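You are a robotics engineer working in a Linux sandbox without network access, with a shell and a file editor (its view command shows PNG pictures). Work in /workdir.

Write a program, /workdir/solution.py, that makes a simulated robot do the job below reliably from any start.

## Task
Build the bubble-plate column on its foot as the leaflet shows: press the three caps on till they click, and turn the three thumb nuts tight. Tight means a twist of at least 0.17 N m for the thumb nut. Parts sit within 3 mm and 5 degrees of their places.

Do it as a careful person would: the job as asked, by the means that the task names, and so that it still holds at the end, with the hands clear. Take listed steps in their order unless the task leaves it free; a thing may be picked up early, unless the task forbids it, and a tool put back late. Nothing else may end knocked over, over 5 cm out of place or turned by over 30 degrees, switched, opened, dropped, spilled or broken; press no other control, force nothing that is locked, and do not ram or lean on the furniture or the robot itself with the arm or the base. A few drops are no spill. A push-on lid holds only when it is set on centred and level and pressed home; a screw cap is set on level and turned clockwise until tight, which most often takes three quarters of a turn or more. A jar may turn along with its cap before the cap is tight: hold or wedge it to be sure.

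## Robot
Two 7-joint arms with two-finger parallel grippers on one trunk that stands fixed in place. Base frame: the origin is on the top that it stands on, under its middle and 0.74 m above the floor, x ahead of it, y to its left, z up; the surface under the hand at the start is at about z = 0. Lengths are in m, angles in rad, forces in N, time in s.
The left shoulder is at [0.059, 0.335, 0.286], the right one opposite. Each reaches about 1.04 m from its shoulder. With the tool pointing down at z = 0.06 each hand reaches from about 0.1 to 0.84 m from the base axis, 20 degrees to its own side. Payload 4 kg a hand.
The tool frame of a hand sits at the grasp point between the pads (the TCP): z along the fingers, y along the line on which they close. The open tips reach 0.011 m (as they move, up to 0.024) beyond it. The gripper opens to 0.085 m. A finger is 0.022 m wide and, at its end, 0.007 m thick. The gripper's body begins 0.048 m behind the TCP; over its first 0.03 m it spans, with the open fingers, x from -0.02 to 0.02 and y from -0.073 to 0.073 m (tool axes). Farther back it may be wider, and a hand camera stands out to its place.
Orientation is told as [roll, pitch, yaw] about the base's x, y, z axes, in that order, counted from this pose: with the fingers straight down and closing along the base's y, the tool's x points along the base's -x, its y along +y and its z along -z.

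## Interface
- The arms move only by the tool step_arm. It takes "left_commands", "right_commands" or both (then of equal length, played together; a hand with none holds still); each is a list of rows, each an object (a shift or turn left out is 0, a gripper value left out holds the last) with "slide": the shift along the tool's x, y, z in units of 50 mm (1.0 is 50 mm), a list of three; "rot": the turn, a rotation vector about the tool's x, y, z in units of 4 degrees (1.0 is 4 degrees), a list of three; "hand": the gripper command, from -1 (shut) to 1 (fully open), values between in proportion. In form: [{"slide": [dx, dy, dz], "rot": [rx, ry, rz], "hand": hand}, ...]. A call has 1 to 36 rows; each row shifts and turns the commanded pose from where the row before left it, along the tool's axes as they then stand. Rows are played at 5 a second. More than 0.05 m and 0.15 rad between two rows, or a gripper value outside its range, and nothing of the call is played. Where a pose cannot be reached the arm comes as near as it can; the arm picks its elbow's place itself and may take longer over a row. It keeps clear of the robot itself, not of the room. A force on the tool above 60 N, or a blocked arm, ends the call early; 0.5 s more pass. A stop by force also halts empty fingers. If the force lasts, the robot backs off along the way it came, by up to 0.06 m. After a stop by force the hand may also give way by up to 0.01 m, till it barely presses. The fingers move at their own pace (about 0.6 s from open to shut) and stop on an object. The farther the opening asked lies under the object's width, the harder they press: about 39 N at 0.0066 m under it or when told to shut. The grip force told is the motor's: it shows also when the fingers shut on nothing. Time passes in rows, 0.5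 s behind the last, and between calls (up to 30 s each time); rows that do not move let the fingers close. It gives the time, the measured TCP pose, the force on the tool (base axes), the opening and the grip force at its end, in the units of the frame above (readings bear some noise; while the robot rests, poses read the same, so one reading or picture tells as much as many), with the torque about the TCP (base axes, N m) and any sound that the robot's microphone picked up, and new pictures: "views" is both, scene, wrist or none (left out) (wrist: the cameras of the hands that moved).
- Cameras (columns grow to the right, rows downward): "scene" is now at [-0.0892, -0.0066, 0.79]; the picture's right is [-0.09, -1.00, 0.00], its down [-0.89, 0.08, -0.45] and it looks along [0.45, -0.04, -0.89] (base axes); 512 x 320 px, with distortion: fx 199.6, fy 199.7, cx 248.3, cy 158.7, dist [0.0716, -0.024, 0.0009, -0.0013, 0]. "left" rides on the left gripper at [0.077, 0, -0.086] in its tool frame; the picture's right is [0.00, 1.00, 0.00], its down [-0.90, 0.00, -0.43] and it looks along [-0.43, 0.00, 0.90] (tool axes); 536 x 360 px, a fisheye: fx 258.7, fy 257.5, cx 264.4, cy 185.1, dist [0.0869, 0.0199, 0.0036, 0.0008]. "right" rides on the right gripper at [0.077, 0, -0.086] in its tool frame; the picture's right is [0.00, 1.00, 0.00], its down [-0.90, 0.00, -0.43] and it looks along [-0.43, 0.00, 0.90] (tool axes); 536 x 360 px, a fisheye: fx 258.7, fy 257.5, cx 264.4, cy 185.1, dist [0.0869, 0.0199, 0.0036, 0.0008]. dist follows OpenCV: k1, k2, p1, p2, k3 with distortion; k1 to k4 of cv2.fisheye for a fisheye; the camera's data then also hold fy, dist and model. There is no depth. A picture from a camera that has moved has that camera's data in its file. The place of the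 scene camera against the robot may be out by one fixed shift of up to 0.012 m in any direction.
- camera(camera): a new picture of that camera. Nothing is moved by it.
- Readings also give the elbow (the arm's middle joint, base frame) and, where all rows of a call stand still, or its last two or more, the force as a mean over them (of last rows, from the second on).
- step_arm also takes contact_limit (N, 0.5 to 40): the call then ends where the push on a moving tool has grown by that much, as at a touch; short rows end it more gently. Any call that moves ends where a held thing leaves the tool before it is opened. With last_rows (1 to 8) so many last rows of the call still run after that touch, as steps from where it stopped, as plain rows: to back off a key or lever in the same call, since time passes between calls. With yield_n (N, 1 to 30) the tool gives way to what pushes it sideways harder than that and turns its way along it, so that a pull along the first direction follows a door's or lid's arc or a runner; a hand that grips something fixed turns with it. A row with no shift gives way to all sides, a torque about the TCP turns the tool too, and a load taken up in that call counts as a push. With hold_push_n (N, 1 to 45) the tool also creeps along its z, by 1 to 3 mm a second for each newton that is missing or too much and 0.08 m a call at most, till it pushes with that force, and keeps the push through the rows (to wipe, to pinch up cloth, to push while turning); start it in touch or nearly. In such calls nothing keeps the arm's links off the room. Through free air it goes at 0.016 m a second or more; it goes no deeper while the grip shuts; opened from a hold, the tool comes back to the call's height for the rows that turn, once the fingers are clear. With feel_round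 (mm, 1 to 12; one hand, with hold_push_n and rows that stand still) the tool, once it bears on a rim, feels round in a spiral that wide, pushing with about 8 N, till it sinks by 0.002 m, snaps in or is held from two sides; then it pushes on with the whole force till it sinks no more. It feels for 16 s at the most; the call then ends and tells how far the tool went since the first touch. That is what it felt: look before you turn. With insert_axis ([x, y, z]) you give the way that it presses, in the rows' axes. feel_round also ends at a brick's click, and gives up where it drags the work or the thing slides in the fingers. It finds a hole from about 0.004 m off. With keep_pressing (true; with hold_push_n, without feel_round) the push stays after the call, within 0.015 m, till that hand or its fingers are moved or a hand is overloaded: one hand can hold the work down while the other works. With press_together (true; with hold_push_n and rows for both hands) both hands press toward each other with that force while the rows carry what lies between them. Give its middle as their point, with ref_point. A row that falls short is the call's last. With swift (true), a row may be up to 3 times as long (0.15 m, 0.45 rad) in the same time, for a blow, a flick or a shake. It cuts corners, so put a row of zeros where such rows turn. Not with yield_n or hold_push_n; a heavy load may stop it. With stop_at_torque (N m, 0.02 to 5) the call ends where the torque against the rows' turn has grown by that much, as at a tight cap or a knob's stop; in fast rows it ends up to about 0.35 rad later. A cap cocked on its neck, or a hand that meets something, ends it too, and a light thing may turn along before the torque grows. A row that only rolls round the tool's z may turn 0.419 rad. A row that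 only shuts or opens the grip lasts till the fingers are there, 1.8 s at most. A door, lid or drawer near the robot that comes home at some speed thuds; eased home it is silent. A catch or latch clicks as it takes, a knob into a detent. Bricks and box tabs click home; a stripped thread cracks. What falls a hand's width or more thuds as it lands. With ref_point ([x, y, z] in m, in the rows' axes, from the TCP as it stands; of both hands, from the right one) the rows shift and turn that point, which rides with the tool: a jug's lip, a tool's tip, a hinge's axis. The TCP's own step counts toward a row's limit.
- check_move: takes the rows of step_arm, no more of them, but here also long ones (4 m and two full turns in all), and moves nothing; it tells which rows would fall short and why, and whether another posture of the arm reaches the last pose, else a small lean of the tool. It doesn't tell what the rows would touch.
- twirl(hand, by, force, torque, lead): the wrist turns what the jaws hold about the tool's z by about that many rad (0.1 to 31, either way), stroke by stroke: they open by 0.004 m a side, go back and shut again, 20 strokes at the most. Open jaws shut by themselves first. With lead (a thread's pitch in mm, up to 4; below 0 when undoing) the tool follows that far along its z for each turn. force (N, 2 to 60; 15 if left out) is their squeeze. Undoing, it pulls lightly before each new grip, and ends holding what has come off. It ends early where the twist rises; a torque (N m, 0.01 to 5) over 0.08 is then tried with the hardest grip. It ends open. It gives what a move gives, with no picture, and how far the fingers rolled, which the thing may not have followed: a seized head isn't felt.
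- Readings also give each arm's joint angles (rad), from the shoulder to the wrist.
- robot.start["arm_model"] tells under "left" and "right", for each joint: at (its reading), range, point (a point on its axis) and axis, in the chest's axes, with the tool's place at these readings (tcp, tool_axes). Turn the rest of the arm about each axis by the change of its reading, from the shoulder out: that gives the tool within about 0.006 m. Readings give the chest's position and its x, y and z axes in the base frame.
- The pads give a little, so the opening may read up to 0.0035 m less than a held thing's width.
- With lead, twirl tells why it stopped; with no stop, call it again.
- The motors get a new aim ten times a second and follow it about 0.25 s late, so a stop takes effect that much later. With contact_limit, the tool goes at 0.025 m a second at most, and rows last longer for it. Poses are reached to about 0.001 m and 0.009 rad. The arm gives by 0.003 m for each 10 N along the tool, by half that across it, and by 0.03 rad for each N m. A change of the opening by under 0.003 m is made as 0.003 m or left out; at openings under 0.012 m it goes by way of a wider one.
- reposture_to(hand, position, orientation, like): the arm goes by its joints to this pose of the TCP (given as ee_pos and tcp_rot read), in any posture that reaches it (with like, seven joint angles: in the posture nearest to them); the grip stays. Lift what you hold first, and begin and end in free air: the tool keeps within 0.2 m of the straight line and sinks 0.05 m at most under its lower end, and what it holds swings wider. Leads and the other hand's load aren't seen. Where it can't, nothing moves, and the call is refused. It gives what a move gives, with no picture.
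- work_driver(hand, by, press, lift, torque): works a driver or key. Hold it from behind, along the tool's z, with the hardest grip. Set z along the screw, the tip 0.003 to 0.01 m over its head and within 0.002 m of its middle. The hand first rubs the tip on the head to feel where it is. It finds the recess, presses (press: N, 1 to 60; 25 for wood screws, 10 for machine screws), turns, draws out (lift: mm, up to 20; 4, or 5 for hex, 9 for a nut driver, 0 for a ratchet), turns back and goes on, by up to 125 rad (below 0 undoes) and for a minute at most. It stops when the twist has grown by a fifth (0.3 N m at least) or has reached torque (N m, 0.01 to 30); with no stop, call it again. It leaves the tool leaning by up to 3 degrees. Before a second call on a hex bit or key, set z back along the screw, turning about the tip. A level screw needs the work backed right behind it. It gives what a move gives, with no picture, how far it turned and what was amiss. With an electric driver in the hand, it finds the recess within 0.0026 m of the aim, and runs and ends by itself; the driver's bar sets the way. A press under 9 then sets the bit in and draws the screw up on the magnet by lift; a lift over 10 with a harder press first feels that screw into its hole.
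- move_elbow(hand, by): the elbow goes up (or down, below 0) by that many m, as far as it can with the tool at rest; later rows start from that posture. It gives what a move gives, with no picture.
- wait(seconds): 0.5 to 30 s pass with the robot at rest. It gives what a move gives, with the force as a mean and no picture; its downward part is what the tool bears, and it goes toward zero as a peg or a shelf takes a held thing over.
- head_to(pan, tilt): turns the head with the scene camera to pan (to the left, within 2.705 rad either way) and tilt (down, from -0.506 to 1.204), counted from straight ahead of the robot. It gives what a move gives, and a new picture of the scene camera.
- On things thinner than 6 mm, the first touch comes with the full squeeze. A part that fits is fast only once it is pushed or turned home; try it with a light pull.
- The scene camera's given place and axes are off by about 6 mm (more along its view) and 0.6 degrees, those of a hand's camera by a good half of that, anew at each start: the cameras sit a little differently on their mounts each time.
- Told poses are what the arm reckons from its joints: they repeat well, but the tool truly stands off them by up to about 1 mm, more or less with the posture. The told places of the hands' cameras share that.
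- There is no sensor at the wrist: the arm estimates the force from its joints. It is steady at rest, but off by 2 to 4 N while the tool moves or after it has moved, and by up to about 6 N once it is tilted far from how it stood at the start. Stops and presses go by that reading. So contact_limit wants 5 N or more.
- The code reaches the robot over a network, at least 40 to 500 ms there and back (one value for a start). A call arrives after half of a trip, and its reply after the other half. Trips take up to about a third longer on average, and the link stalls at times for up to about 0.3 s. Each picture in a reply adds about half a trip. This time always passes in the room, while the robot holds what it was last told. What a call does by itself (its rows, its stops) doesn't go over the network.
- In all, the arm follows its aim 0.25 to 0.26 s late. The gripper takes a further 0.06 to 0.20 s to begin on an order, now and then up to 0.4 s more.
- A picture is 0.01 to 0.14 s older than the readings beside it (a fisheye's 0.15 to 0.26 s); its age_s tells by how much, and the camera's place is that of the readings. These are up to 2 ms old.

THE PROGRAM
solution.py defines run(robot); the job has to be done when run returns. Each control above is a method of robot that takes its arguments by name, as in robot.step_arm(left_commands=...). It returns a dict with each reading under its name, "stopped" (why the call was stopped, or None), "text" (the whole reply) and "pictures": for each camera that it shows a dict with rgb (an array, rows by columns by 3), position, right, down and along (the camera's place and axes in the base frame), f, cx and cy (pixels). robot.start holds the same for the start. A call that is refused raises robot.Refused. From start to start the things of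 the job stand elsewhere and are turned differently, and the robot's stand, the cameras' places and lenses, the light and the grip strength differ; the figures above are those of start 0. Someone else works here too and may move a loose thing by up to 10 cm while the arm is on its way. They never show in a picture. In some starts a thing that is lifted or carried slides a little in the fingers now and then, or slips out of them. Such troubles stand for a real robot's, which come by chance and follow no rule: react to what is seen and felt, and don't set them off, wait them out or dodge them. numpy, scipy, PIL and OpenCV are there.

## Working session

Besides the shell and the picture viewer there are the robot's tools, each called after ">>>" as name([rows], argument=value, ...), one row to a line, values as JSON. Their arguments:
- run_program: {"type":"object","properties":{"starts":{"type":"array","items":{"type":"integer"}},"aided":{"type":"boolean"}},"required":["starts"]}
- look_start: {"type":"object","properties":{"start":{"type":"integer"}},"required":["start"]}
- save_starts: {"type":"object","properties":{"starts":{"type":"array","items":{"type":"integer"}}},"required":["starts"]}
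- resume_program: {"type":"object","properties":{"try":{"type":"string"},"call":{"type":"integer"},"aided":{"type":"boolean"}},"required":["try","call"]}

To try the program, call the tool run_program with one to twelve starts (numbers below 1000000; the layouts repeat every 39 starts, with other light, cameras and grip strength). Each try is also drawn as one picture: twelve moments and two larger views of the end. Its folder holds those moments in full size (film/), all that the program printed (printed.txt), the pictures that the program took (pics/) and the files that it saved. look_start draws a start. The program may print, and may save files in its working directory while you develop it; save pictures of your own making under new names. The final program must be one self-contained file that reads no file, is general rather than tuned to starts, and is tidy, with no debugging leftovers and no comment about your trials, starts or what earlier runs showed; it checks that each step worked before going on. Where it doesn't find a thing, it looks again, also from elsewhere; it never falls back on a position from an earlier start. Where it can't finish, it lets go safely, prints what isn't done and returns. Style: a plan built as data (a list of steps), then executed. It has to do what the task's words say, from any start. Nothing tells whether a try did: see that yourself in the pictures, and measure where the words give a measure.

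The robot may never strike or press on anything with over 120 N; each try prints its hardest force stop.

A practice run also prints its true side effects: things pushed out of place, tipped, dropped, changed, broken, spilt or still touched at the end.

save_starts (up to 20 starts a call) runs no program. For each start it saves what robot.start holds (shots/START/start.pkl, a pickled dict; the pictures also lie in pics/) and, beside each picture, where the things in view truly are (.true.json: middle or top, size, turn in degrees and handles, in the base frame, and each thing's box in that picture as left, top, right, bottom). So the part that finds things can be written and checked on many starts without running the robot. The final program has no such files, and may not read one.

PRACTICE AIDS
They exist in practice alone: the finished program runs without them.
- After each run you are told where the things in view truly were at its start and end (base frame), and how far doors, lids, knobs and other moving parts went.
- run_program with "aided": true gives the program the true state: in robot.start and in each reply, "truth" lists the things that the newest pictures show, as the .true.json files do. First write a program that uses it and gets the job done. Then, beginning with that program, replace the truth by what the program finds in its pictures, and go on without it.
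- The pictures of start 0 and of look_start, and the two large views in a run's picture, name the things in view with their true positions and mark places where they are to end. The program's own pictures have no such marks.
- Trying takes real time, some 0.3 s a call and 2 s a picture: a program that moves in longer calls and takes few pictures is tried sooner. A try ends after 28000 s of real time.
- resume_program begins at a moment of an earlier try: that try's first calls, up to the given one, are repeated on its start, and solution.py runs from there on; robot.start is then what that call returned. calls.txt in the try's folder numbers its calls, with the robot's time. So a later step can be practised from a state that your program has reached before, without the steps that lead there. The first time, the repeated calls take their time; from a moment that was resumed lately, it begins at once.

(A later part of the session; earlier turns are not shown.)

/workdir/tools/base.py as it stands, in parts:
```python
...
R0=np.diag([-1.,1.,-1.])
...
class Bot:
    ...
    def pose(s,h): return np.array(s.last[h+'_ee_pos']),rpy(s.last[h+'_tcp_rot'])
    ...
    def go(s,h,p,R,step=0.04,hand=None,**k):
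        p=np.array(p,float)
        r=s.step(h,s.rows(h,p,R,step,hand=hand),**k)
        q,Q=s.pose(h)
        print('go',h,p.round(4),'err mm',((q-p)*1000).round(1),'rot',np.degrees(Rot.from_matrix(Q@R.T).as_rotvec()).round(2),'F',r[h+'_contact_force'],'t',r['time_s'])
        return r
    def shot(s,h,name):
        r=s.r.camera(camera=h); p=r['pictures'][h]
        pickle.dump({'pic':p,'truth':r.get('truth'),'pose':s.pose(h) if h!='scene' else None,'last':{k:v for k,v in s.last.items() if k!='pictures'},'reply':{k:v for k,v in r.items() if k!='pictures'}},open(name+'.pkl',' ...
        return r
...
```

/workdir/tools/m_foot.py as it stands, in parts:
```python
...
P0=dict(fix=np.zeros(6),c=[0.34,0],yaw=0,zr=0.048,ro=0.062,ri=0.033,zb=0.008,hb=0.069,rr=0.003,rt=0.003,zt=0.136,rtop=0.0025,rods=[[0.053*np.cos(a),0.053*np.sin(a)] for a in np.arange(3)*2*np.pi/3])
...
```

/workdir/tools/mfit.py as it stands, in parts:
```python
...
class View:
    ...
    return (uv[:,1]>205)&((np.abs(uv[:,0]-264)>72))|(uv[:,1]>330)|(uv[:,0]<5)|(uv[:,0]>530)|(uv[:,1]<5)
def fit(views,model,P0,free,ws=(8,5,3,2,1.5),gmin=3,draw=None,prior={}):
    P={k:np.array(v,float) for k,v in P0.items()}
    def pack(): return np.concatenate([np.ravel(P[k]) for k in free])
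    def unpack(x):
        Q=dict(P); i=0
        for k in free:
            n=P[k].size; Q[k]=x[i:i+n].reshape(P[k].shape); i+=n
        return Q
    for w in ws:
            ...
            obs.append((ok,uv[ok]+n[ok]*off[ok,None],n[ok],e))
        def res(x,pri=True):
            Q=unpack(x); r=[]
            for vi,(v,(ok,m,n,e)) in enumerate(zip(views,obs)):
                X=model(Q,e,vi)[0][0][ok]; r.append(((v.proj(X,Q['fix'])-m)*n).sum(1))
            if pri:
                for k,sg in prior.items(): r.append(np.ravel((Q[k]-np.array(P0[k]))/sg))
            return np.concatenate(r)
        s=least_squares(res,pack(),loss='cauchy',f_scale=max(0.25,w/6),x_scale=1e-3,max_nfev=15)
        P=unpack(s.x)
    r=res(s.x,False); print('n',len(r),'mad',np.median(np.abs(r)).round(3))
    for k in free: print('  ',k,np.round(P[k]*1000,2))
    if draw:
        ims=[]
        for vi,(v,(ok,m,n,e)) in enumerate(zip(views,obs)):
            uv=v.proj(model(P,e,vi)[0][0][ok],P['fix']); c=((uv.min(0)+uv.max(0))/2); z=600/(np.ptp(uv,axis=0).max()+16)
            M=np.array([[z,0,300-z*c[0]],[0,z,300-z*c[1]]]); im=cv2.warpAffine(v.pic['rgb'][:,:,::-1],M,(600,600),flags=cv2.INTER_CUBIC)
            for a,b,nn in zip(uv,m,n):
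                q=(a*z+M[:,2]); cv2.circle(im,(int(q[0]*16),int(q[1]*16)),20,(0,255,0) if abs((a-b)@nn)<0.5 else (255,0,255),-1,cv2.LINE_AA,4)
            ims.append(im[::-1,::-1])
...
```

```bash
cd /workdir; cat runs/006_start25/printed.txt | cut -c1-1400
```

```text
go right [ 0.35 -0.45  0.3 ] err mm [-0.2 -0.7 -1.1] rot [ 0.17 -0.29  0.  ] F [0.9, -1.2, 0.0] t 1.4
== cam {'stopped': None, 'taken': ''} 
TEXT taken
== chk {'stopped': None, 'left hand would fall short': 'row 3, 4 (row 3: joint 4 at its end (1 is at the shoulder); short by 0.006 m and 0.0 rad; no clear posture reaches the last pose from here; it does with the tool turned by [-0.367, 0.367, 0.0] rad about the base axes)'} 
TEXT left hand would fall short: row 3, 4 (row 3: joint 4 at its end (1 is at the shoulder); short by 0.006 m and 0.0 rad; no clear posture reaches the last pose from here; it does with the tool turned by [-0.367, 0.367, 0.0] rad about the base axes)
== chk {'stopped': None, 'every row is in reach': ''} 
TEXT every row is in reach
== chk {'stopped': None, 'every row is in reach': ''} 
TEXT every row is in reach
== chk {'stopped': None, 'every row is in reach': ''} 
TEXT every row is in reach
== chk {'stopped': None, 'left hand would fall short': 'row 3, 4, 5 (row 3: joint 4 at its end (1 is at the shoulder); short by 0.038 m and 0.035 rad; no clear posture reaches the last pose from here)'} 
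TEXT left hand would fall short: row 3, 4, 5 (row 3: joint 4 at its end (1 is at the shoulder); short by 0.038 m and 0.035 rad; no clear posture reaches the last pose from here)
go left [0.34 0.   0.22] err mm [-0.4 -0.   0.6] rot [-0.   -0.11 -0.11] F [1.3, -1.9, 0.3] t 3.7
[0, 0, 0] [0.3401, 0.0001, 0.2204] [0.0, 0.0, 0.0] [1.2, -2.0, 0.1] [0.557, 0.415, -0.435, 1.669, 0.192, 1.1, 2.096] 4.4
[0, 0, 0] [0.3401, 0.0002, 0.2204] [0.0, 0.0, 0.0] [1.3, -2.0, 0.2] [0.557, 0.415, -0.435, 1.669, 0.192, 1.1, 2.096] 5.2
[0.0002, 0, 0] [0.3401, 0.0002, 0.2205] [0.0, 0.0, 0.0] [1.3, -2.0, 0.2] [0.557, 0.415, -0.435, 1.669, 0.192, 1.1, 2.096] 5.9
[0.0002, 0, 0] [0.3391, 0.0004, 0.2204] [0.0, 0.0, -0.002] [1.3, -1.6, 0.3] [0.559, 0.414, -0.435, 1.672, 0.192, 1.098, 2.094] 6.7
[0.0002, 0, 0] [0.3391, 0.0004, 0.2205] [0.0, 0.0, 0.0] [1.3, -1.6, 0.3] [0.559, 0.414, -0.435, 1.672, 0.192, 1.098, 2.094] 7.4
[0.0005, 0, 0] [0.3391, 0.0004, 0.2204] [0.0, 0.0, 0.0] [1.3, -1.6, 0.2] [0.559, 0.414, -0.435, 1.672, 0.192, 1.098, 2.094] 8.2
[0.0005, 0, 0] [0.3382, 0.0007, 0.2205] [0.0, 0.0, -0.002] [1.5, -1.7, -0.1] [0.559, 0.412, -0.435, 1.674, 0.192, 1.098, 2.093] 8.9
[-0.0005, 0, 0] [0.3383, 0.0007, 0.2205] [0.0, 0.0, 0.0] [1.5, -1.8, -0.1] [0.559, 0.412, -0.435, 1.674, 0.192, 1.098, 2.093] 9.7
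[-0.0005, 0, 0] [0.3394, 0.0003, 0.2206] [0.0, 0.0, 0.0] [1.8, -1.3, 0.2] [0.559, 0.415, -0.435, 1.67, 0.192, 1.098, 2.094] 10.5
[-0.001, 0, 0] [0.3402, 0.0003, 0.2205] [0.0, 0.0, 0.0] [1.0, -1.0, -0.1] [0.557, 0.417, -0.435, 1.669, 0.192, 1.1, 2.096] 11.2
[0, 0.0005, 0] [0.3401, 0.0002, 0.2204] [0.0, 0.0, 0.0] [1.0, -1.0, -0.1] [0.557, 0.417, -0.435, 1.669, 0.192, 1.1, 2.096] 12.0
[0, 0.0005, 0] [0.3404, 0.0011, 0.2202] [0.0, 0.0, 0.0] [0.3, -2.0, 0.0] [0.555, 0.415, -0.435, 1.67, 0.192, 1.098, 2.098] 12.7
[0, 0.0005, 0] [0.3404, 0.0011, 0.2202] [0.0, 0.0, 0.0] [0.2, -2.0, 0.1] [0.555, 0.415, -0.435, 1.67, 0.192, 1.098, 2.098] 13.5
[0, -0.001, 0] [0.3404, 0.0011, 0.2202] [0.0, 0.0, 0.0] [0.2, -2.0, 0.0] [0.555, 0.415, -0.435, 1.67, 0.192, 1.098, 2.098] 14.2
[0, 0, 0.001] [0.3406, 0.0011, 0.2193] [0.0, 0.0, 0.0] [-0.1, -1.9, 0.0] [0.555, 0.417, -0.435, 1.672, 0.194, 1.094, 2.096] 15.0
[0, 0, 0.001] [0.3404, 0.001, 0.2182] [0.0, 0.0, 0.0] [0.7, -2.4, 0.6] [0.555, 0.417, -0.435, 1.676, 0.194, 1.093, 2.096] 15.7
[0, 0, 0.005] [0.3404, 0.0008, 0.2135] [0.0, 0.0, -0.002] [0.3, -2.5, 1.7] [0.559, 0.424, -0.433, 1.682, 0.197, 1.079, 2.091] 16.5
go left [0.36 0.02 0.2 ] err mm [-0.1  0.1 -0.5] rot [-0.11  0.11 -0.11] F [0.6, -1.4, 0.9] t 17.2
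go left [0.36 0.02 0.2 ] err mm [-0.3  0.  -0.1] rot [ 0.    0.   -0.11] F [0.5, -1.6, 0.7] t 18.0
go left [0.36 0.02 0.2 ] err mm [ 0.3 -0.2  0.5] rot [0.   0.   0.52] F [0.9, -1.5, 1.5] t 18.8
go left [0.36 0.02 0.2 ] err mm [ 0.3 -0.1  0.5] rot [ 0.    0.   -0.11] F [1.6, -1.0, 1.4] t 19.5
go left [0.36 0.02 0.2 ] err mm [-0.5 -0.1 -0.6] rot [ 0.    0.   -0.11] F [2.0, -2.3, 0.9] t 20.3
== step {'stopped': None, 'time_s': 20.3, 'left_ee_pos': [0.3595, 0.0199, 0.1994], 'left_tcp_rot': [0.0, 0.0, -0.002], 'left_contact_force': [2.0, -2.3, 0.9], 'left_moment': [0.43, 0.02, 0.03], 'left_grip_width': 0.0851, 'left_grasp_force': 0.0, 'left_joint angles': [0.499, 0.438, -0.426, 1.712, 0.204, 1.035, 2.149], 'left_elbow': [0.2172, 0.2509, 0.6681], 'right_ee_pos': [0.3501, -0.4504, 0.2993], 'right_tcp_rot': [0.0, 0.0, -0.002], 'right_contact_force': [0.8, -1.5, -0.4], 'right_moment': [0.3, 0.06, -0.14], 'right_grip_width': 0.0851, 'right_grasp_force': 0.0, 'right_joint angles': [1.042, 0.18, 1.669, 1.88, -0.187, 1.285, -2.461], 'right_elbow': [0.1119, -0.2659, 0.6991], "left joints allow a turn about the tool's z of": [1.745, -6.283], 'chest position': [0.0, 0.0001, 0.2859], 'chest axes': [[1.0, 0.0, 0.0], [0.0, 1.0, 0.0], [0.0, 0.0, 1.0]], 'head pan, tilt': [-0.262, 1.107]} 
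TEXT time_s: 20.3
left_ee_pos: [0.3595, 0.0199, 0.1994]
left_tcp_rot: [0.0, 0.0, -0.002]
left_contact_force: [2.0, -2.3, 0.9]
left_moment: [0.43, 0.02, 0.03]
left_grip_width: 0.0851
left_grasp_force: 0.0
left_joint angles: [0.499, 0.438, -0.426, 1.712, 0.204, 1.035, 2.149]
left_elbow: [0.2172, 0.2509, 0.6681]
right_ee_pos: [0.3501, -0.4504, 0.2993]
right_tcp_rot: [0.0, 0.0, -0.002]
right_contact_force: [0.8, -1.5, -0.4]
right_moment: [0.3, 0.06, -0.14]
right_grip_width: 0.0851
right_grasp_force: 0.0
right_joint angles: [1.042, 0.18, 1.669, 1.88, -0.187, 1.285, -2.461]
right_elbow: [0.1119, -0.2659, 0.6991]
left joints allow a turn about the tool's z of: [1.745, -6.283]
chest position: [0.0, 0.0001, 0.2859]
chest axes: [[1.0, 0.0, 0.0], [0.0, 1.0, 0.0], [0.0, 0.0, 1.0]]
head pan, tilt: [-0.262, 1.107]
== wait {'stopped': None, 'time_s': 21.3, 'left_ee_pos': [0.3596, 0.02, 0.1995], 'left_tcp_rot': [0.0, 0.0, -0.002], 'left_contact_force': [1.9, -2.3, 0.8], 'left_mean force': [1.87, -2.24, 0.74], 'left_moment': [0.42, 0.01, 0.04], 'left_grip_width': 0.0851, 'left_grasp_force': 0.1, 'left_joint angles': [0.499, 0.438, -0.426, 1.712, 0.204, 1.037, 2.149], 'left_elbow': [0.2172, 0.2509, 0.6681], 'right_ee_pos': [0.3501, -0.4504, 0.2993], 'right_tcp_rot': [0.0, 0.0, -0.002], 'right_contact_force': [0.6, -1.3, -0.6], 'right_mean force': [0.75, -1.41, -0.4], 'right_moment': [0.27, 0.01, -0.13], 'right_grip_width': 0.0851, 'right_grasp_force': 0.1, 'right_joint angles': [1.042, 0.18, 1.669, 1.88, -0.187, 1.285, -2.461], 'right_elbow': [0.1119, -0.2659, 0.6991], 'chest position': [0.0, 0.0001, 0.2859], 'chest axes': [[1.0, 0.0, 0.0], [0.0, 1.0, 0.0], [0.0, 0.0, 1.0]], 'head pan, tilt': [-0.262, 1.107]} 
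TEXT time_s: 21.3
left_ee_pos: [0.3596, 0.02, 0.1995]
left_tcp_rot: [0.0, 0.0, -0.002]
left_contact_force: [1.9, -2.3, 0.8]
left_mean force: [1.87, -2.24, 0.74]
left_moment: [0.42, 0.01, 0.04]
left_grip_width: 0.0851
left_grasp_force: 0.1
left_joint angles: [0.499, 0.438, -0.426, 1.712, 0.204, 1.037, 2.149]
left_elbow: [0.2172, 0.2509, 0.6681]
right_ee_pos: [0.3501, -0.4504, 0.2993]
right_tcp_rot: [0.0, 0.0, -0.002]
right_contact_force: [0.6, -1.3, -0.6]
right_mean force: [0.75, -1.41, -0.4]
right_moment: [0.27, 0.01, -0.13]
right_grip_width: 0.0851
right_grasp_force: 0.1
right_joint angles: [1.042, 0.18, 1.669, 1.88, -0.187, 1.285, -2.461]
right_elbow: [0.1119, -0.2659, 0.6991]
chest position: [0.0, 0.0001, 0.2859]
chest axes: [[1.0, 0.0, 0.0], [0.0, 1.0, 0.0], [0.0, 0.0, 1.0]]
head pan, tilt: [-0.262, 1.107]
go left [0.31 0.   0.19] err mm [-0.5  0.6 -0.4] rot [ 0.11 -0.11  0.  ] F [0.2, -0.7, 1.8] t 22.3
[0.623, 0.412, -0.41, 1.787, 0.195, 0.983, 2.03]
go left [0.34 0.   0.25] err mm [ 0.2 -0.2  1. ] rot [-0.11  0.   -0.11] F [-0.5, -1.2, 0.3] t 23.3
[0.56, 0.382, -0.426, 1.609, 0.166, 1.185, 2.121]
go left [0.38 0.   0.2 ] err mm [ 0.6 -0.3 -0.2] rot [-0.11 -0.    0.04] F [1.6, -2.0, -0.9] t 24.6
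[0.412, 0.695, -0.443, 1.342, 0.03, 1.403, 2.337]
go left [ 0.3188 -0.0212  0.19  ] err mm [0.1 0.  0.3] rot [ 0.2  -0.2   0.09] F [0.6, -0.8, 1.6] t 26.6
[0.785, 0.435, -0.213, 1.716, 0.112, 1.004, 1.314]
go left [0.34 0.   0.25] err mm [-0.5  0.1 -0.5] rot [ 0.    0.16 -0.02] F [0.2, -2.8, -0.5] t 27.7
[0.726, 0.356, -0.188, 1.618, 0.068, 1.175, 1.426]
go left [0.3683 0.0283 0.2   ] err mm [ 1.2  0.5 -0.1] rot [-0.16  0.16 -0.02] F [0.0, -0.3, 0.6] t 29.1
[0.346, 0.473, -0.264, 1.695, -0.257, 1.075, 1.904]
go left [ 0.34 -0.03  0.19] err mm [-0.4 -0.6  0.2] rot [ 0.29 -0.29  0.01] F [0.7, -0.8, 0.5] t 31.1
[0.925, 0.463, 0.019, 1.653, -0.002, 1.028, 0.661]
go left [0.34 0.   0.25] err mm [ 0.3  0.8 -0.2] rot [-0.29 -0.    0.01] F [1.0, -1.7, -0.4] t 32.2
[0.869, 0.342, 0.012, 1.628, -0.007, 1.166, 0.716]
go left [0.34 0.04 0.2 ] err mm [-0.3 -0.6  0. ] rot [0.18 0.27 0.09] F [-2.3, 0.0, 2.4] t 33.5
[0.469, 0.239, -0.134, 2.04, -0.396, 0.709, 1.255]
go left [ 0.3612 -0.0212  0.19  ] err mm [ 0.1  0.  -0.3] rot [ 0.2  -0.04 -0.13] F [1.1, -0.3, 1.6] t 35.5
[1.068, 0.482, 0.305, 1.639, -0.157, 1.047, 0.072]
go left [0.34 0.   0.25] err mm [-0.3  0.6 -0.2] rot [-0.16 -0.16 -0.3 ] F [-0.3, -0.4, 0.0] t 36.6
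[1.089, 0.346, 0.309, 1.637, -0.112, 1.173, 0.037]
go left [0.3117 0.0283 0.2   ] err mm [-0.3  0.   0.3] rot [0.12 0.12 0.39] F [-0.3, -1.4, 2.4] t 38.0
[1.18, 0.131, 0.304, 2.183, -0.007, 0.49, -0.099]
go left [ 0.37 -0.    0.19] err mm [ 0.7 -0.3 -0.6] rot [-0.23 -0.17  0.02] F [-0.5, -0.6, 0.8] t 40.0
[1.129, 0.473, 0.463, 1.682, -0.239, 1.035, -0.59]
go left [0.34 0.   0.25] err mm [-0.7 -0.   0.9] rot [-0.23  0.12 -0.21] F [-0.7, -0.3, -0.5] t 41.2
[1.199, 0.358, 0.468, 1.635, -0.176, 1.189, -0.688]
go left [0.3 0.  0.2] err mm [-0.1  0.2 -0.1] rot [0.22 0.12 0.4 ] F [0.1, -0.1, 2.5] t 42.5
[1.698, 0.309, 0.656, 1.998, 0.18, 0.74, -1.21]
go left [0.3612 0.0212 0.19  ] err mm [ 0.8 -0.9  0.3] rot [ 0.08  0.24 -0.33] F [-1.3, -1.4, 0.6] t 44.5
[1.253, 0.463, 0.66, 1.749, -0.323, 1.044, -1.26]
go left [0.34 0.   0.25] err mm [-1.3  0.8  0.2] rot [ 0.   -0.41  0.07] F [-1.2, -1.2, 0.0] t 45.5
[1.374, 0.387, 0.712, 1.649, -0.264, 1.199, -1.389]
go left [ 0.3117 -0.0283  0.2   ] err mm [ 0.8 -0.6  0.1] rot [ 0.19  0.19 -0.01] F [0.8, -1.0, -0.2] t 46.8
[1.665, 0.579, 0.763, 1.639, -0.052, 1.134, -1.738]
go left [0.34 0.03 0.19] err mm [-0.3 -0.2 -0.8] rot [-0.34 -0.23  0.1 ] F [0.0, -1.9, 1.1] t 48.8
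[1.426, 0.454, 0.859, 1.836, -0.4, 1.028, -1.979]
go left [0.34 0.   0.25] err mm [-0.3 -0.2  0.3] rot [-0.11  0.17 -0.07] F [-0.4, -0.6, 0.5] t 49.9
[1.48, 0.438, 0.904, 1.644, -0.363, 1.239, -2.07]
go left [ 0.34 -0.04  0.2 ] err mm [ 1.1  0.6 -1.2] rot [0.4  0.11 0.14] F [1.2, -1.5, 1.5] t 51.1
[1.473, 0.792, 0.86, 1.314, -0.305, 1.51, -2.229]
go left [0.35 0.45 0.3 ] err mm [ 0.8 -1.1  0.1] rot [-0.27 -0.1  -0.26] F [-1.0, -0.4, 0.6] t 55.1
go right [0.34 0.   0.28] err mm [-1.6  0.8 -0.6] rot [-0.4  -0.12  0.18] F [-0.4, -2.1, -0.3] t 58.4
go right [ 0.34 -0.03  0.19] err mm [-0.3 -0.1  0.2] rot [0.29 0.   0.07] F [0.7, -0.7, 0.6] t 59.6
[1.6, 0.579, 1.189, 1.84, -0.599, 1.136, -1.77]
go right [0.34 0.   0.25] err mm [0.5 0.  0.1] rot [ 0.17 -0.11  0.07] F [0.4, -0.6, -2.6] t 60.6
[1.644, 0.56, 1.236, 1.653, -0.546, 1.323, -1.885]
go right [0.34 0.04 0.2 ] err mm [0.2 0.  0.4] rot [-0.28  0.22 -0.18] F [-0.4, -1.4, 0.3] t 61.9
[1.574, 0.894, 1.141, 1.318, -0.489, 1.583, -2.07]
go right [ 0.3612 -0.0212  0.19  ] err mm [-0.1 -0.1  0.2] rot [ 0.41 -0.   -0.01] F [-0.7, 0.1, -1.9] t 63.9
[1.419, 0.525, 0.934, 1.766, -0.48, 1.091, -1.108]
go right [0.34 0.   0.25] err mm [-0.5  0.4 -0.7] rot [-0.16 -0.41  0.33] F [0.0, -1.0, -1.4] t 65.0
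[1.543, 0.464, 0.997, 1.651, -0.401, 1.246, -1.244]
go right [0.3117 0.0283 0.2   ] err mm [0.8 0.4 0.5] rot [ 0.05  0.36 -0.15] F [0.9, -1.9, -0.3] t 66.2
[1.812, 0.675, 1.054, 1.646, -0.253, 1.164, -1.543]
go right [ 0.37 -0.    0.19] err mm [-0.9 -0.5 -0.2] rot [ 0.    0.17 -0.21] F [-0.9, -0.9, 0.3] t 68.2
[1.278, 0.513, 0.693, 1.686, -0.365, 1.079, -0.473]
go right [0.34 0.   0.25] err mm [-0.2  0.2  0.1] rot [ 0.11 -0.23  0.09] F [1.0, -0.8, -1.3] t 69.6
[1.372, 0.393, 0.719, 1.644, -0.272, 1.204, -0.592]
go right [0.3 0.  0.2] err mm [ 0.1 -0.4 -0.2] rot [-0.16  0.12  0.15] F [-0.5, -1.3, 0.2] t 71.1
[1.85, 0.346, 0.867, 2.007, 0.056, 0.728, -1.072]
go right [0.3612 0.0212 0.19  ] err mm [-0.2  0.2  0.4] rot [ 0.12 -0.04  0.18] F [-1.6, -1.7, -0.6] t 73.1
[1.143, 0.489, 0.422, 1.646, -0.225, 1.052, 0.136]
go right [0.34 0.   0.25] err mm [0.  0.  0.2] rot [-0.08 -0.08 -0.5 ] F [1.4, -0.6, 0.8] t 74.3
[1.204, 0.361, 0.473, 1.637, -0.173, 1.185, 0.084]
go right [ 0.3117 -0.0283  0.2   ] err mm [-0.5 -0.2 -0.4] rot [-0.01  0.24  0.36] F [0.0, -0.8, 0.5] t 75.7
[1.351, 0.134, 0.508, 2.192, -0.099, 0.487, 0.014]
go right [0.34 0.03 0.19] err mm [ 1.6  0.5 -0.2] rot [-0.17 -0.17  0.1 ] F [-0.2, -1.7, 0.1] t 77.7
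[1.07, 0.466, 0.237, 1.656, -0.119, 1.033, 0.775]
go right [0.34 0.   0.25] err mm [-1.3 -1.   0. ] rot [ 0.17 -0.23 -0.41] F [-0.6, 1.1, -1.5] t 78.9
[1.042, 0.34, 0.243, 1.639, -0.087, 1.168, 0.784]
go right [ 0.34 -0.04  0.2 ] err mm [0.5 0.3 0.6] rot [-0.   -0.11  0.18] F [-1.7, -0.1, -0.4] t 80.2
[0.646, 0.23, 0.082, 2.047, -0.478, 0.73, 1.346]
go right [0.3188 0.0212 0.19  ] err mm [-0.2  0.2  0.3] rot [-0.    0.24  0.02] F [0.4, -1.4, -0.6] t 82.3
[0.92, 0.422, -0.016, 1.719, 0.003, 1.002, 1.421]
go right [0.34 0.   0.25] err mm [ 0.2 -0.2 -0.5] rot [ 0.12  0.28 -0.21] F [0.0, -1.1, -1.5] t 83.3
[0.848, 0.349, -0.016, 1.621, 0.0, 1.173, 1.491]
go right [ 0.3683 -0.0283  0.2   ] err mm [0.2 1.2 0.3] rot [-0.29 -0.29  0.31] F [0.7, 0.1, -0.4] t 84.6
[0.504, 0.452, -0.049, 1.7, -0.351, 1.1, 1.991]
go right [0.31 0.   0.19] err mm [-0.  -0.4  0.4] rot [ 0.29  0.11 -0.  ] F [0.9, -1.2, 0.1] t 86.6
[0.787, 0.382, -0.175, 1.794, 0.072, 0.969, 2.152]
go right [0.34 0.   0.25] err mm [-0.1 -1.  -0.3] rot [-0.11  0.   -0.11] F [-0.7, -0.9, -0.2] t 87.7
[0.766, 0.353, -0.134, 1.621, 0.052, 1.173, 2.227]
go right [ 0.38 -0.    0.2 ] err mm [ 0.4  0.4 -0.7] rot [ 0.   -0.    0.11] F [-0.5, -0.1, -0.9] t 89.0
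[0.56, 0.658, -0.171, 1.349, -0.122, 1.41, 2.47]
```

```bash
cd /workdir/tools; export OMP_NUM_THREADS=1 OPENBLAS_NUM_THREADS=1; python3 - <<'E'
s=open('mfit.py').read()
a=s.index("        s=least_squares"); b=s.index("    r=res(s.x,False)")
s=s[:a]+'''        x=pack(); r0=res(x); J=np.array([(res(x+1e-6*e)-r0)/1e-6 for e in np.eye(len(x))]).T
        nd=sum(len(o[1]) for o in obs); dx=np.zeros(len(x))
        for it in range(8):
            r=r0+J@dx; W=1/(1+(r/max(0.25,w/5*(2 if it<3 else 1)))**2); W[nd:]=10
            dx=np.linalg.solve(J.T@(J*W[:,None])+1e-3*np.eye(len(x)),-J.T@(W*r0))
        x=x+dx; P=unpack(x)
'''+s[b:].replace("res(s.x,False); print(","res(x,False); P['mad']=np.median(np.abs(r)); quiet or print(").replace("    for k in free: print","    for k in free: quiet or print")
s=s.replace("prior={}):","prior={},quiet=False):")
open('mfit.py','w').write(s)
E
cat > m2.py <<'E'
from m_foot import *
P0.update(zr=0.0485,ro=0.062,ri=0.0334,zt=0.135)
for h in ('left','right'):
  for mode in ('tool','cam'):
    print(h,mode)
    V=[View(f'/workdir/runs/006_start25/{h}{i}.pkl',mode) for i in range(21)]
    P=fit(V,foot,P0,['fix','c','yaw','zr'],ws=(8,5,3),prior={'fix':0.01},quiet=True)
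    P=fit(V,foot,P,['fix','c','yaw','zr','ro','ri','hb','zb','rr','rt','rods','zt'],ws=(3,2,1.5),prior={'fix':0.01,'rr':0.0003,'rt':0.0003})
    E=[]
    for v in V:
        Q=fit([v],foot,P,['c'],ws=(2,1.5),quiet=True); E.append(np.r_[(Q['c']-P['c'])*1000,Q['mad']])
    print(np.array(E).T.round(2),np.std(E,0))
E
time python3 m2.py
```

```text
left tool
n 9711 mad 0.4
   fix [ 0.69  1.35 -4.1  -0.71  8.92 -1.59]
   c [339.85  -0.23]
   yaw -1.39
   zr 48.13
   ro 62.68
   ri 33.88
   hb 69.52
   zb 6.25
   rr 2.82
   rt 2.84
   rods [[ 53.9   -0.22]
 [-27.04  46.59]
 [-27.33 -47.06]]
   zt 136.47
[[-0.54 -0.44  0.14  0.17 -0.3   0.02  0.04  0.39  0.39  0.32 -0.57 -0.17 -0.17  0.14 -0.2  -0.4  -0.84  0.18  0.38 -1.05  0.7 ]
 [-0.48  0.49 -0.57  0.43  0.27  0.13 -0.08  0.34 -0.28 -0.7  -0.98  0.33 -0.25 -0.29  0.4  -0.65  1.26  0.55  0.16 -1.59  0.72]
 [ 0.29  0.31  0.19  0.22  0.2   0.16  0.2   0.27  0.22  0.21  0.28  0.18  0.19  0.23  0.2   0.22  0.23  0.21  0.23  0.21  0.26]] [0.4329 0.6365 0.0372]
left cam
n 9731 mad 0.391
   fix [ 0.69  1.5  -6.27 -0.56  8.65  0.65]
   c [339.71  -0.49]
   yaw -2.53
   zr 47.83
   ro 63.19
   ri 34.17
   hb 70.13
   zb 5.51
   rr 2.88
   rt 2.89
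   rods [[ 54.35  -0.52]
 [-27.2   47.03]
 [-27.67 -47.55]]
   zt 137.1
[[-0.46 -0.05  0.31 -0.01 -0.19 -0.11  0.04  0.75  0.36  0.22 -1.11 -0.19 -0.45  0.56  0.01 -0.33 -0.65  0.05  0.18 -0.72  0.26]
 [-0.87  0.66 -0.78  0.23  0.29  0.22 -0.3   0.33 -0.19 -0.83 -0.92  0.71 -0.16 -0.09  0.01 -0.84  1.3   0.28  0.14 -1.27  0.21]
 [ 0.29  0.39  0.21  0.24  0.21  0.18  0.22  0.24  0.19  0.23  0.27  0.18  0.21  0.26  0.17  0.21  0.28  0.2   0.19  0.25  0.23]] [0.4319 0.6268 0.0494]
right tool
n 9327 mad 0.588
   fix [-5.36 -0.1  -3.73  1.46  2.39 -0.24]
   c [340.35   0.07]
   yaw -3.86
   zr 50.51
   ro 62.73
   ri 33.8
   hb 69.42
   zb 9.71
   rr 2.78
   rt 2.92
   rods [[ 53.63   0.1 ]
 [-27.12  46.79]
 [-27.17 -46.84]]
   zt 137.9
[[ 0.95 -0.66  0.09 -0.92 -0.62  1.63 -0.25  0.4  -0.08  0.14  0.01 -1.37  0.69  0.03  0.95  0.39 -0.94 -0.54 -0.17 -2.04  1.72]
 [-0.19  0.45 -0.93  0.26 -0.62  0.7   0.75  1.25 -0.72  0.97 -0.06 -0.48  0.14 -0.08  0.35  0.63 -0.97  0.26 -0.07 -1.63 -0.71]
 [ 0.24  0.24  0.23  0.39  0.28  0.52  0.21  0.21  0.18  0.29  0.26  0.18  0.28  0.25  0.34  0.3   0.28  0.7   0.37  0.37  0.44]] [0.9048 0.7089 0.1206]
right cam
n 9368 mad 0.548
   fix [-5.65 -0.07 -3.56  2.    3.51  1.94]
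   c [339.7    0.37]
   yaw -5.17
   zr 49.66
   ro 62.7
   ri 33.75
   hb 69.33
   zb 9.17
   rr 2.8
   rt 2.86
   rods [[ 53.37  -0.  ]
 [-26.91  46.84]
 [-26.95 -46.94]]
   zt 137.7
[[ 0.64 -1.07  0.2  -1.13 -0.82  1.74 -0.12  0.11 -0.25  0.15  0.08 -1.42  0.41  0.05  0.87  0.34 -0.87 -0.25 -0.42 -1.93  1.54]
 [-0.03  0.82 -0.72  0.15 -0.88  1.07  0.29  0.78 -0.77  0.55 -0.15 -0.53 -0.13 -0.09  0.46  0.58 -0.82  0.08  0.02 -1.51 -0.67]
 [ 0.28  0.27  0.25  0.47  0.32  0.37  0.21  0.2   0.23  0.27  0.28  0.24  0.29  0.24  0.43  0.33  0.28  0.68  0.37  0.35  0.44]] [0.89   0.6512 0.1082]
real	0m12.929s
user	0m12.435s
sys	0m0.449s
```

```bash
cd /workdir/tools; export OMP_NUM_THREADS=1 OPENBLAS_NUM_THREADS=1; cat > m3.py <<'E'
from m_foot import *
P0.update(zr=0.0485,ro=0.0627,ri=0.0338,zt=0.137,hb=0.0695,fix=np.zeros(9),rods=[[0.054*np.cos(a),0.054*np.sin(a)] for a in np.arange(3)*2*np.pi/3])
for h in ('left','right'):
  for mode in ('tool',):
    print(h,mode)
    V=[View(f'/workdir/runs/006_start25/{h}{i}.pkl',mode) for i in range(21)]
    pr={'fix':np.array([0.01]*6+[0.05,5,5])}
    P=fit(V,foot,P0,['fix','c','yaw','zr','zb','zt'],ws=(8,5,3,3,2),prior=pr)
    E=[]
    for i,v in enumerate(V):
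        Q=fit([v],foot,P,['fix'],ws=(3,2,1.5),quiet=True,prior={'fix':np.array([0.002]*3+[0.01]*3+[1e-5]*3)})
        p0,Ra=v.pose(P['fix']); p1,Rb=v.pose(Q['fix']); dR=Rb@Ra.T
        t=v.d['pose'][0]; dt=p1+dR@(t-p0)-t
        q=np.array(v.d['last'][h+'_joint angles']); 
        print(i,(dt*1000).round(2),(Rot.from_matrix(dR).as_rotvec()*1000).round(1),Q['mad'].round(2),v.pic['age_s'],np.sign(q-qp) if i else ''); qp=q
E
time python3 m3.py
```

```text
left tool
n 9879 mad 0.444
   fix [    0.43     0.92    -2.08     0.21     2.87    -1.77    -7.76 -1841.9   -661.15]
   c [339.78  -0.3 ]
   yaw -1.63
   zr 48.23
   zb 6.69
   zt 136.12
0 [ 0.52  0.35 -0.35] [ 1.4 -0.8  0.4] 0.27 0.173 
1 [ 0.08 -0.38  0.65] [-1.1 -0.9 -1.5] 0.24 0.155 [-1. -1. -1. -1. -1.  1.  1.]
2 [0.08 0.34 0.17] [ 0.9  1.5 -1.1] 0.19 0.169 [-1.  1. -1. -1. -1.  1.  1.]
3 [-0.01 -0.16 -0.35] [-1.   0.7  0.6] 0.25 0.172 [ 1. -1.  1.  1.  1. -1. -1.]
4 [ 0.11 -0.07  0.06] [-1.6 -1.  -1.4] 0.21 0.187 [-1. -1.  1. -1. -1.  1.  1.]
5 [ 0.03 -0.25 -0.02] [-0.2 -0.1 -2.1] 0.2 0.184 [-1.  1. -1.  1. -1. -1.  1.]
6 [ 0.11  0.25 -0.3 ] [-0.5  1.1  0.4] 0.22 0.187 [ 1. -1.  1. -1.  1. -1. -1.]
7 [-0.24 -0.23  0.12] [-1.   0.5  0.4] 0.21 0.168 [-1. -1. -1. -1. -1.  1.  1.]
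8 [-0.21  0.16 -0.15] [0.2 1.4 0.7] 0.25 0.176 [-1. -1. -1.  1. -1. -1.  1.]
9 [-0.19  0.43  0.06] [ 1.5  0.6 -1.3] 0.2 0.155 [ 1.  1.  1. -1.  1.  1. -1.]
10 [0.5  0.43 0.57] [ 2.7 -1.2 -1. ] 0.21 0.17 [ 1. -1.  1. -1.  1.  1. -1.]
11 [ 0.29 -0.28  0.01] [-0.6  0.7 -0.6] 0.2 0.171 [ 1. -1. -1.  1.  1. -1. -1.]
12 [ 0.06  0.16 -0.12] [ 0.5  0.1 -0.7] 0.18 0.184 [-1.  1.  1. -1. -1.  1. -1.]
13 [0.05 0.21 0.42] [ 0.5  0.7 -0.2] 0.2 0.172 [ 1. -1.  1. -1.  1.  1. -1.]
14 [ 0.27 -0.25  0.12] [-1.7  0.5  0.5] 0.21 0.163 [ 1. -1.  1.  1.  1. -1. -1.]
15 [0.32 0.34 0.07] [ 1.5 -0.6  0.8] 0.21 0.176 [-1.  1.  1. -1. -1.  1. -1.]
16 [ 0.57 -0.54  0.41] [-3.5 -1.6  1.1] 0.21 0.157 [ 1. -1.  1. -1.  1.  1. -1.]
17 [ 0.07 -0.22  0.03] [-2.3  1.6  1.3] 0.22 0.185 [ 1.  1.  1. -1.  1. -1. -1.]
18 [-0.18 -0.24  0.05] [ 0.3  2.2 -0.2] 0.18 0.164 [-1. -1.  1.  1. -1. -1. -1.]
19 [0.71 0.98 0.18] [ 2.7 -1.2  2.6] 0.19 0.179 [ 1. -1.  1. -1.  1.  1. -1.]
20 [-0.51 -0.28  0.7 ] [-3.3  1.6 -0.3] 0.24 0.183 [-1.  1. -1. -1.  1.  1. -1.]
right tool
n 9704 mad 0.67
   fix [  -5.5    -0.91   -2.18    0.79    0.42   -1.04   -4.27 -762.83 -364.62]
   c [340.34   0.04]
   yaw -3.34
   zr 49.99
   zb 8.82
   zt 137.28
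0 [-0.54  0.29 -0.22] [-0.5  2.   1.8] 0.23 0.25 
1 [ 0.37 -0.12 -0.54] [-1.  -2.4  1. ] 0.22 0.232 [ 1. -1.  1. -1.  1.  1. -1.]
2 [-0.01  0.55  0.47] [ 3.6 -0.1  1.1] 0.22 0.246 [-1.  1. -1. -1.  1.  1. -1.]
3 [ 0.64  0.18 -0.65] [-2.2 -1.3 -4.8] 0.25 0.259 [-1. -1. -1.  1.  1. -1.  1.]
4 [ 0.36  0.19 -0.15] [ 2.5 -2.  -0.5] 0.23 0.23 [ 1. -1.  1. -1.  1.  1. -1.]
5 [-1.68 -0.43  0.67] [-1.   6.3  1.6] 0.21 0.245 [ 1.  1.  1. -1.  1. -1. -1.]
6 [ 0.18 -0.44  0.1 ] [-1.6 -0.4  0.7] 0.18 0.248 [-1. -1. -1.  1. -1. -1.  1.]
7 [-0.07 -0.82  0.2 ] [-2.   1.   0.9] 0.21 0.235 [ 1. -1.  1. -1.  1.  1. -1.]
8 [0.09 0.46 0.11] [2.3 1.3 1. ] 0.21 0.246 [ 1. -1.  1.  1.  1. -1. -1.]
9 [-0.15 -0.75 -0.13] [-2.1 -1.2 -1.5] 0.25 0.249 [-1.  1. -1. -1. -1.  1.  1.]
10 [0.24 0.   0.25] [0.9 1.4 2. ] 0.22 0.236 [ 1. -1.  1. -1.  1.  1. -1.]
11 [ 1.06  0.23 -0.04] [ 0.7 -1.   2. ] 0.2 0.237 [ 1. -1.  1.  1.  1. -1. -1.]
12 [-0.42 -0.33 -0.41] [ 0.5  2.3 -3. ] 0.25 0.23 [-1.  1. -1. -1. -1.  1.  1.]
13 [0.15 0.01 0.38] [0.6 0.9 1.6] 0.22 0.261 [-1. -1.  1. -1.  1.  1.  1.]
14 [-0.3  -0.16 -0.56] [-2.9  4.1  1. ] 0.27 0.245 [-1. -1. -1.  1. -1. -1.  1.]
15 [ 0.07 -0.69 -0.53] [-1.2  2.3 -1.8] 0.25 0.258 [ 1.  1. -1. -1.  1.  1.  1.]
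16 [0.51 0.48 0.57] [ 2.6 -1.5  1.3] 0.21 0.23 [-1. -1.  0. -1. -1.  1.  1.]
17 [ 0.35 -0.23 -0.06] [-0.5 -1.8 -2.2] 0.66 0.257 [-1.  1. -1.  1. -1. -1.  1.]
18 [ 0.42 -0.06 -0.65] [ 0.2 -0.2 -1.1] 0.34 0.26 [ 1. -1. -1.  1.  1. -1.  1.]
19 [0.95 0.79 0.79] [ 3.5 -4.5  0.6] 0.28 0.232 [-1. -1.  1. -1. -1.  1.  1.]
20 [-0.84  0.46  0.86] [1.5 3.8 2.3] 0.26 0.243 [-1.  1. -1. -1. -1.  1.  1.]
real	0m6.788s
user	0m6.343s
sys	0m0.435s
```

```bash
cd /workdir; cat > /tmp/body.py <<'E'
def Rz(a): return Rot.from_euler('z',a,degrees=True).as_matrix()
def run(robot):
    b=Bot(robot)
    b.go('right',[0.35,-0.45,0.3],R0)
    c=np.array([0.34,0,0])
    for h in ('left','right'):
        k=0
        for yaw in ((0,45,90,135,180,225,270) if h=='left' else (90,135,180,225,270,315,360)):
            for z,off,tilt in ((0.19,0,0),(0.25,0.03,0),(0.2,0.04,20)):
                R=Rz(yaw)@Rot.from_euler('y',tilt,degrees=True).as_matrix()@R0
                b.go(h,c+[0,0,z]+Rz(yaw)@[off-(0.03 if tilt==0 else 0),0,0],R); p0=b.pose(h)[0]
                b.last=robot.wait(seconds=0.5); p1=b.pose(h)[0]
                b.last=robot.wait(seconds=0.5); p2=b.pose(h)[0]
                print('   settle',((p1-p0)*1000).round(1),((p2-p1)*1000).round(1))
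                b.shot(h,f'{h}{k}'); k+=1
        if h=='left':
            b.go(h,[0.35,0.45,0.3],Rz(200)@R0); b.go('right',[0.34,0,0.28],Rz(90)@R0)
E
cat tools/base.py /tmp/body.py > solution.py
```

```text
(no output)
```

>>> run_program(starts=[25], aided=true)

```text
start 25: the program ran to its end; ended at 158 s after 171 calls; force stops 0; side effects: none; picture: runs/007_start25/film.png
truly, at the start (base frame, m): bubble plate middle [0.359, 0.15, 0.027], turned -73.0 degrees; overflow pipe middle [0.244, 0.279, 0.024], turned 130.0 degrees; sight glass middle [0.169, -0.031, 0.035], turned -169.0 degrees; red gasket middle [0.226, -0.218, 0.005], turned -104.0 degrees; brass flange middle [0.384, -0.187, 0.018], turned 74.0 degrees; bubble cap middle [0.27, 0.334, 0.011], turned -28.0 degrees; bubble cap middle [0.175, 0.098, 0.011], turned -64.0 degrees; bubble cap middle [0.49, 0.0, 0.011], turned -110.0 degrees; thumb nut middle [0.241, -0.428, 0.008], turned -14.0 degrees; thumb nut middle [0.372, -0.3, 0.008], turned -169.0 degrees; thumb nut middle [0.401, -0.402, 0.008], turned -123.0 degrees; leaflet middle [0.663, 0.0, 0.133], turned -90.0 degrees; plate rest middle [0.359, 0.15, 0.009], turned -88.0 degrees; peg block middle [0.38, 0.32, 0.015], turned -90.0 degrees
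truly, at the end (base frame, m): bubble plate middle [0.359, 0.15, 0.027], turned -73.0 degrees; overflow pipe middle [0.244, 0.279, 0.024], turned 130.0 degrees; sight glass middle [0.169, -0.031, 0.035], turned -169.0 degrees; red gasket middle [0.226, -0.218, 0.005], turned -104.0 degrees; brass flange middle [0.384, -0.187, 0.018], turned 74.0 degrees; bubble cap middle [0.27, 0.334, 0.011], turned -28.0 degrees; bubble cap middle [0.175, 0.098, 0.011], turned -64.0 degrees; bubble cap middle [0.49, 0.0, 0.011], turned -110.0 degrees; thumb nut middle [0.241, -0.428, 0.008], turned -14.0 degrees; thumb nut middle [0.372, -0.3, 0.008], turned -169.0 degrees; thumb nut middle [0.401, -0.402, 0.008], turned -123.0 degrees; plate rest middle [0.359, 0.15, 0.009], turned -88.0 degrees; leaflet middle [0.663, 0.0, 0.133], turned -90.0 degrees; peg block middle [0.38, 0.32, 0.015], turned -90.0 degrees
, 0.1, -1.4] t 94.9
   settle [-0.2  0.   0. ] [0. 0. 0.]
go right [0.34 0.   0.25] err mm [0.3 0.1 0.6] rot [ 0.16 -0.16 -0.13] F [-0.2, -0.7, -3.2] t 98.1
   settle [ 0.2 -0.1 -0.7] [0. 0. 0.]
go right [0.3117 0.0283 0.2   ] err mm [-0.3 -0.5  0.9] rot [ 0.04 -0.19 -0.07] F [1.3, -1.6, 1.1] t 101.4
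   settle [-0.1 -0.1 -0.1] [0. 0. 0.]
go right [ 0.37 -0.    0.19] err mm [ 0.5  0.5 -0.5] rot [-0.12  0.23  0.32] F [-2.4, -0.3, -0.5] t 105.6
   settle [ 0.  -0.2  0. ] [ 0.   0.  -0.1]
go right [0.34 0.   0.25] err mm [-0.1 -0.3  0.3] rot [0.11 0.   0.09] F [-0.1, -1.3, 0.2] t 108.7
   settle [ 0.1  0.1 -0.5] [0.  0.  0.1]
go right [0.3 0.  0.2] err mm [ 0.1 -0.   0.3] rot [-0.16  0.   -0.38] F [0.6, -0.4, 0.0] t 112.1
   settle [-0.3  0.3 -0.2] [0.  0.  0.1]
go right [0.3612 0.0212 0.19  ] err mm [ 0.1  0.8 -0.1] rot [0.12 0.12 0.13] F [-1.1, -0.6, -1.1] t 116.3
   settle [-0.2 -0.8 -0.4] [ 0.   0.  -0.1]
go right [0.34 0.   0.25] err mm [ 0.  -0.1  1. ] rot [ 0.32 -0.08  0.18] F [1.0, 0.0, -1.1] t 119.4
   settle [ 0.2  0.2 -0.8] [0.  0.  0.1]
go right [ 0.3117 -0.0283  0.2   ] err mm [-0.1 -0.2  0.2] rot [-0.31 -0.07 -0.09] F [-0.7, -0.2, -0.7] t 122.9
   settle [-0.1 -0.2 -0.1] [0. 0. 0.]
go right [0.34 0.03 0.19] err mm [0.3 0.2 1.1] rot [0.29 0.17 0.1 ] F [-0.8, -0.7, -0.9] t 127.0
   settle [-0.1 -0.1 -0.3] [0. 0. 0.]
go right [0.34 0.   0.25] err mm [-0.6  0.2  0.3] rot [-0.11 -0.23 -0.13] F [0.4, 0.4, -0.5] t 130.3
   settle [ 0.   0.3 -0.5] [0.  0.  0.1]
go right [ 0.34 -0.04  0.2 ] err mm [ 0.4  0.5 -0.2] rot [-0.18 -0.11  0.35] F [-0.7, -0.4, 1.8] t 133.9
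   settle [0.1 0.  0.1] [ 0.   0.  -0.1]
go right [0.3188 0.0212 0.19  ] err mm [-0.1 -0.   0.6] rot [ 0.16  0.16 -0.09] F [-0.4, -2.1, 0.6] t 138.0
   settle [0.1 0.  0. ] [0. 0. 0.]
go right [0.34 0.   0.25] err mm [ 0.4 -0.6  0. ] rot [-0.04  0.12 -0.03] F [0.3, -0.9, -1.5] t 141.3
   settle [-0.2  0.3 -0.4] [0.  0.  0.1]
go right [ 0.3683 -0.0283  0.2   ] err mm [0.1 1.1 0.2] rot [ 0.07 -0.08  0.1 ] F [-1.3, -0.4, 0.9] t 144.7
   settle [ 0.  -0.9  0. ] [-0.1  0.  -0.1]
go right [0.31 0.   0.19] err mm [-0.3 -0.3  0. ] rot [0.11 0.11 0.23] F [-0.1, -1.6, -1.2] t 148.8
   settle [ 0.  -0.1  0.1] [0. 0. 0.]
go right [0.34 0.   0.25] err mm [ 0.1 -0.4  0. ] rot [ 0.   -0.11  0.17] F [-1.3, -0.3, -0.5] t 152.1
   settle [-0.2  0.   0.2] [ 0.   0.  -0.1]
go right [ 0.38 -0.    0.2 ] err mm [ 0.3 -0.2  0. ] rot [ 0.11  0.17 -0.15] F [-0.1, -0.9, 1.0] t 155.5
   settle [-0.3  0.4 -0.2] [0. 0. 0.]
```

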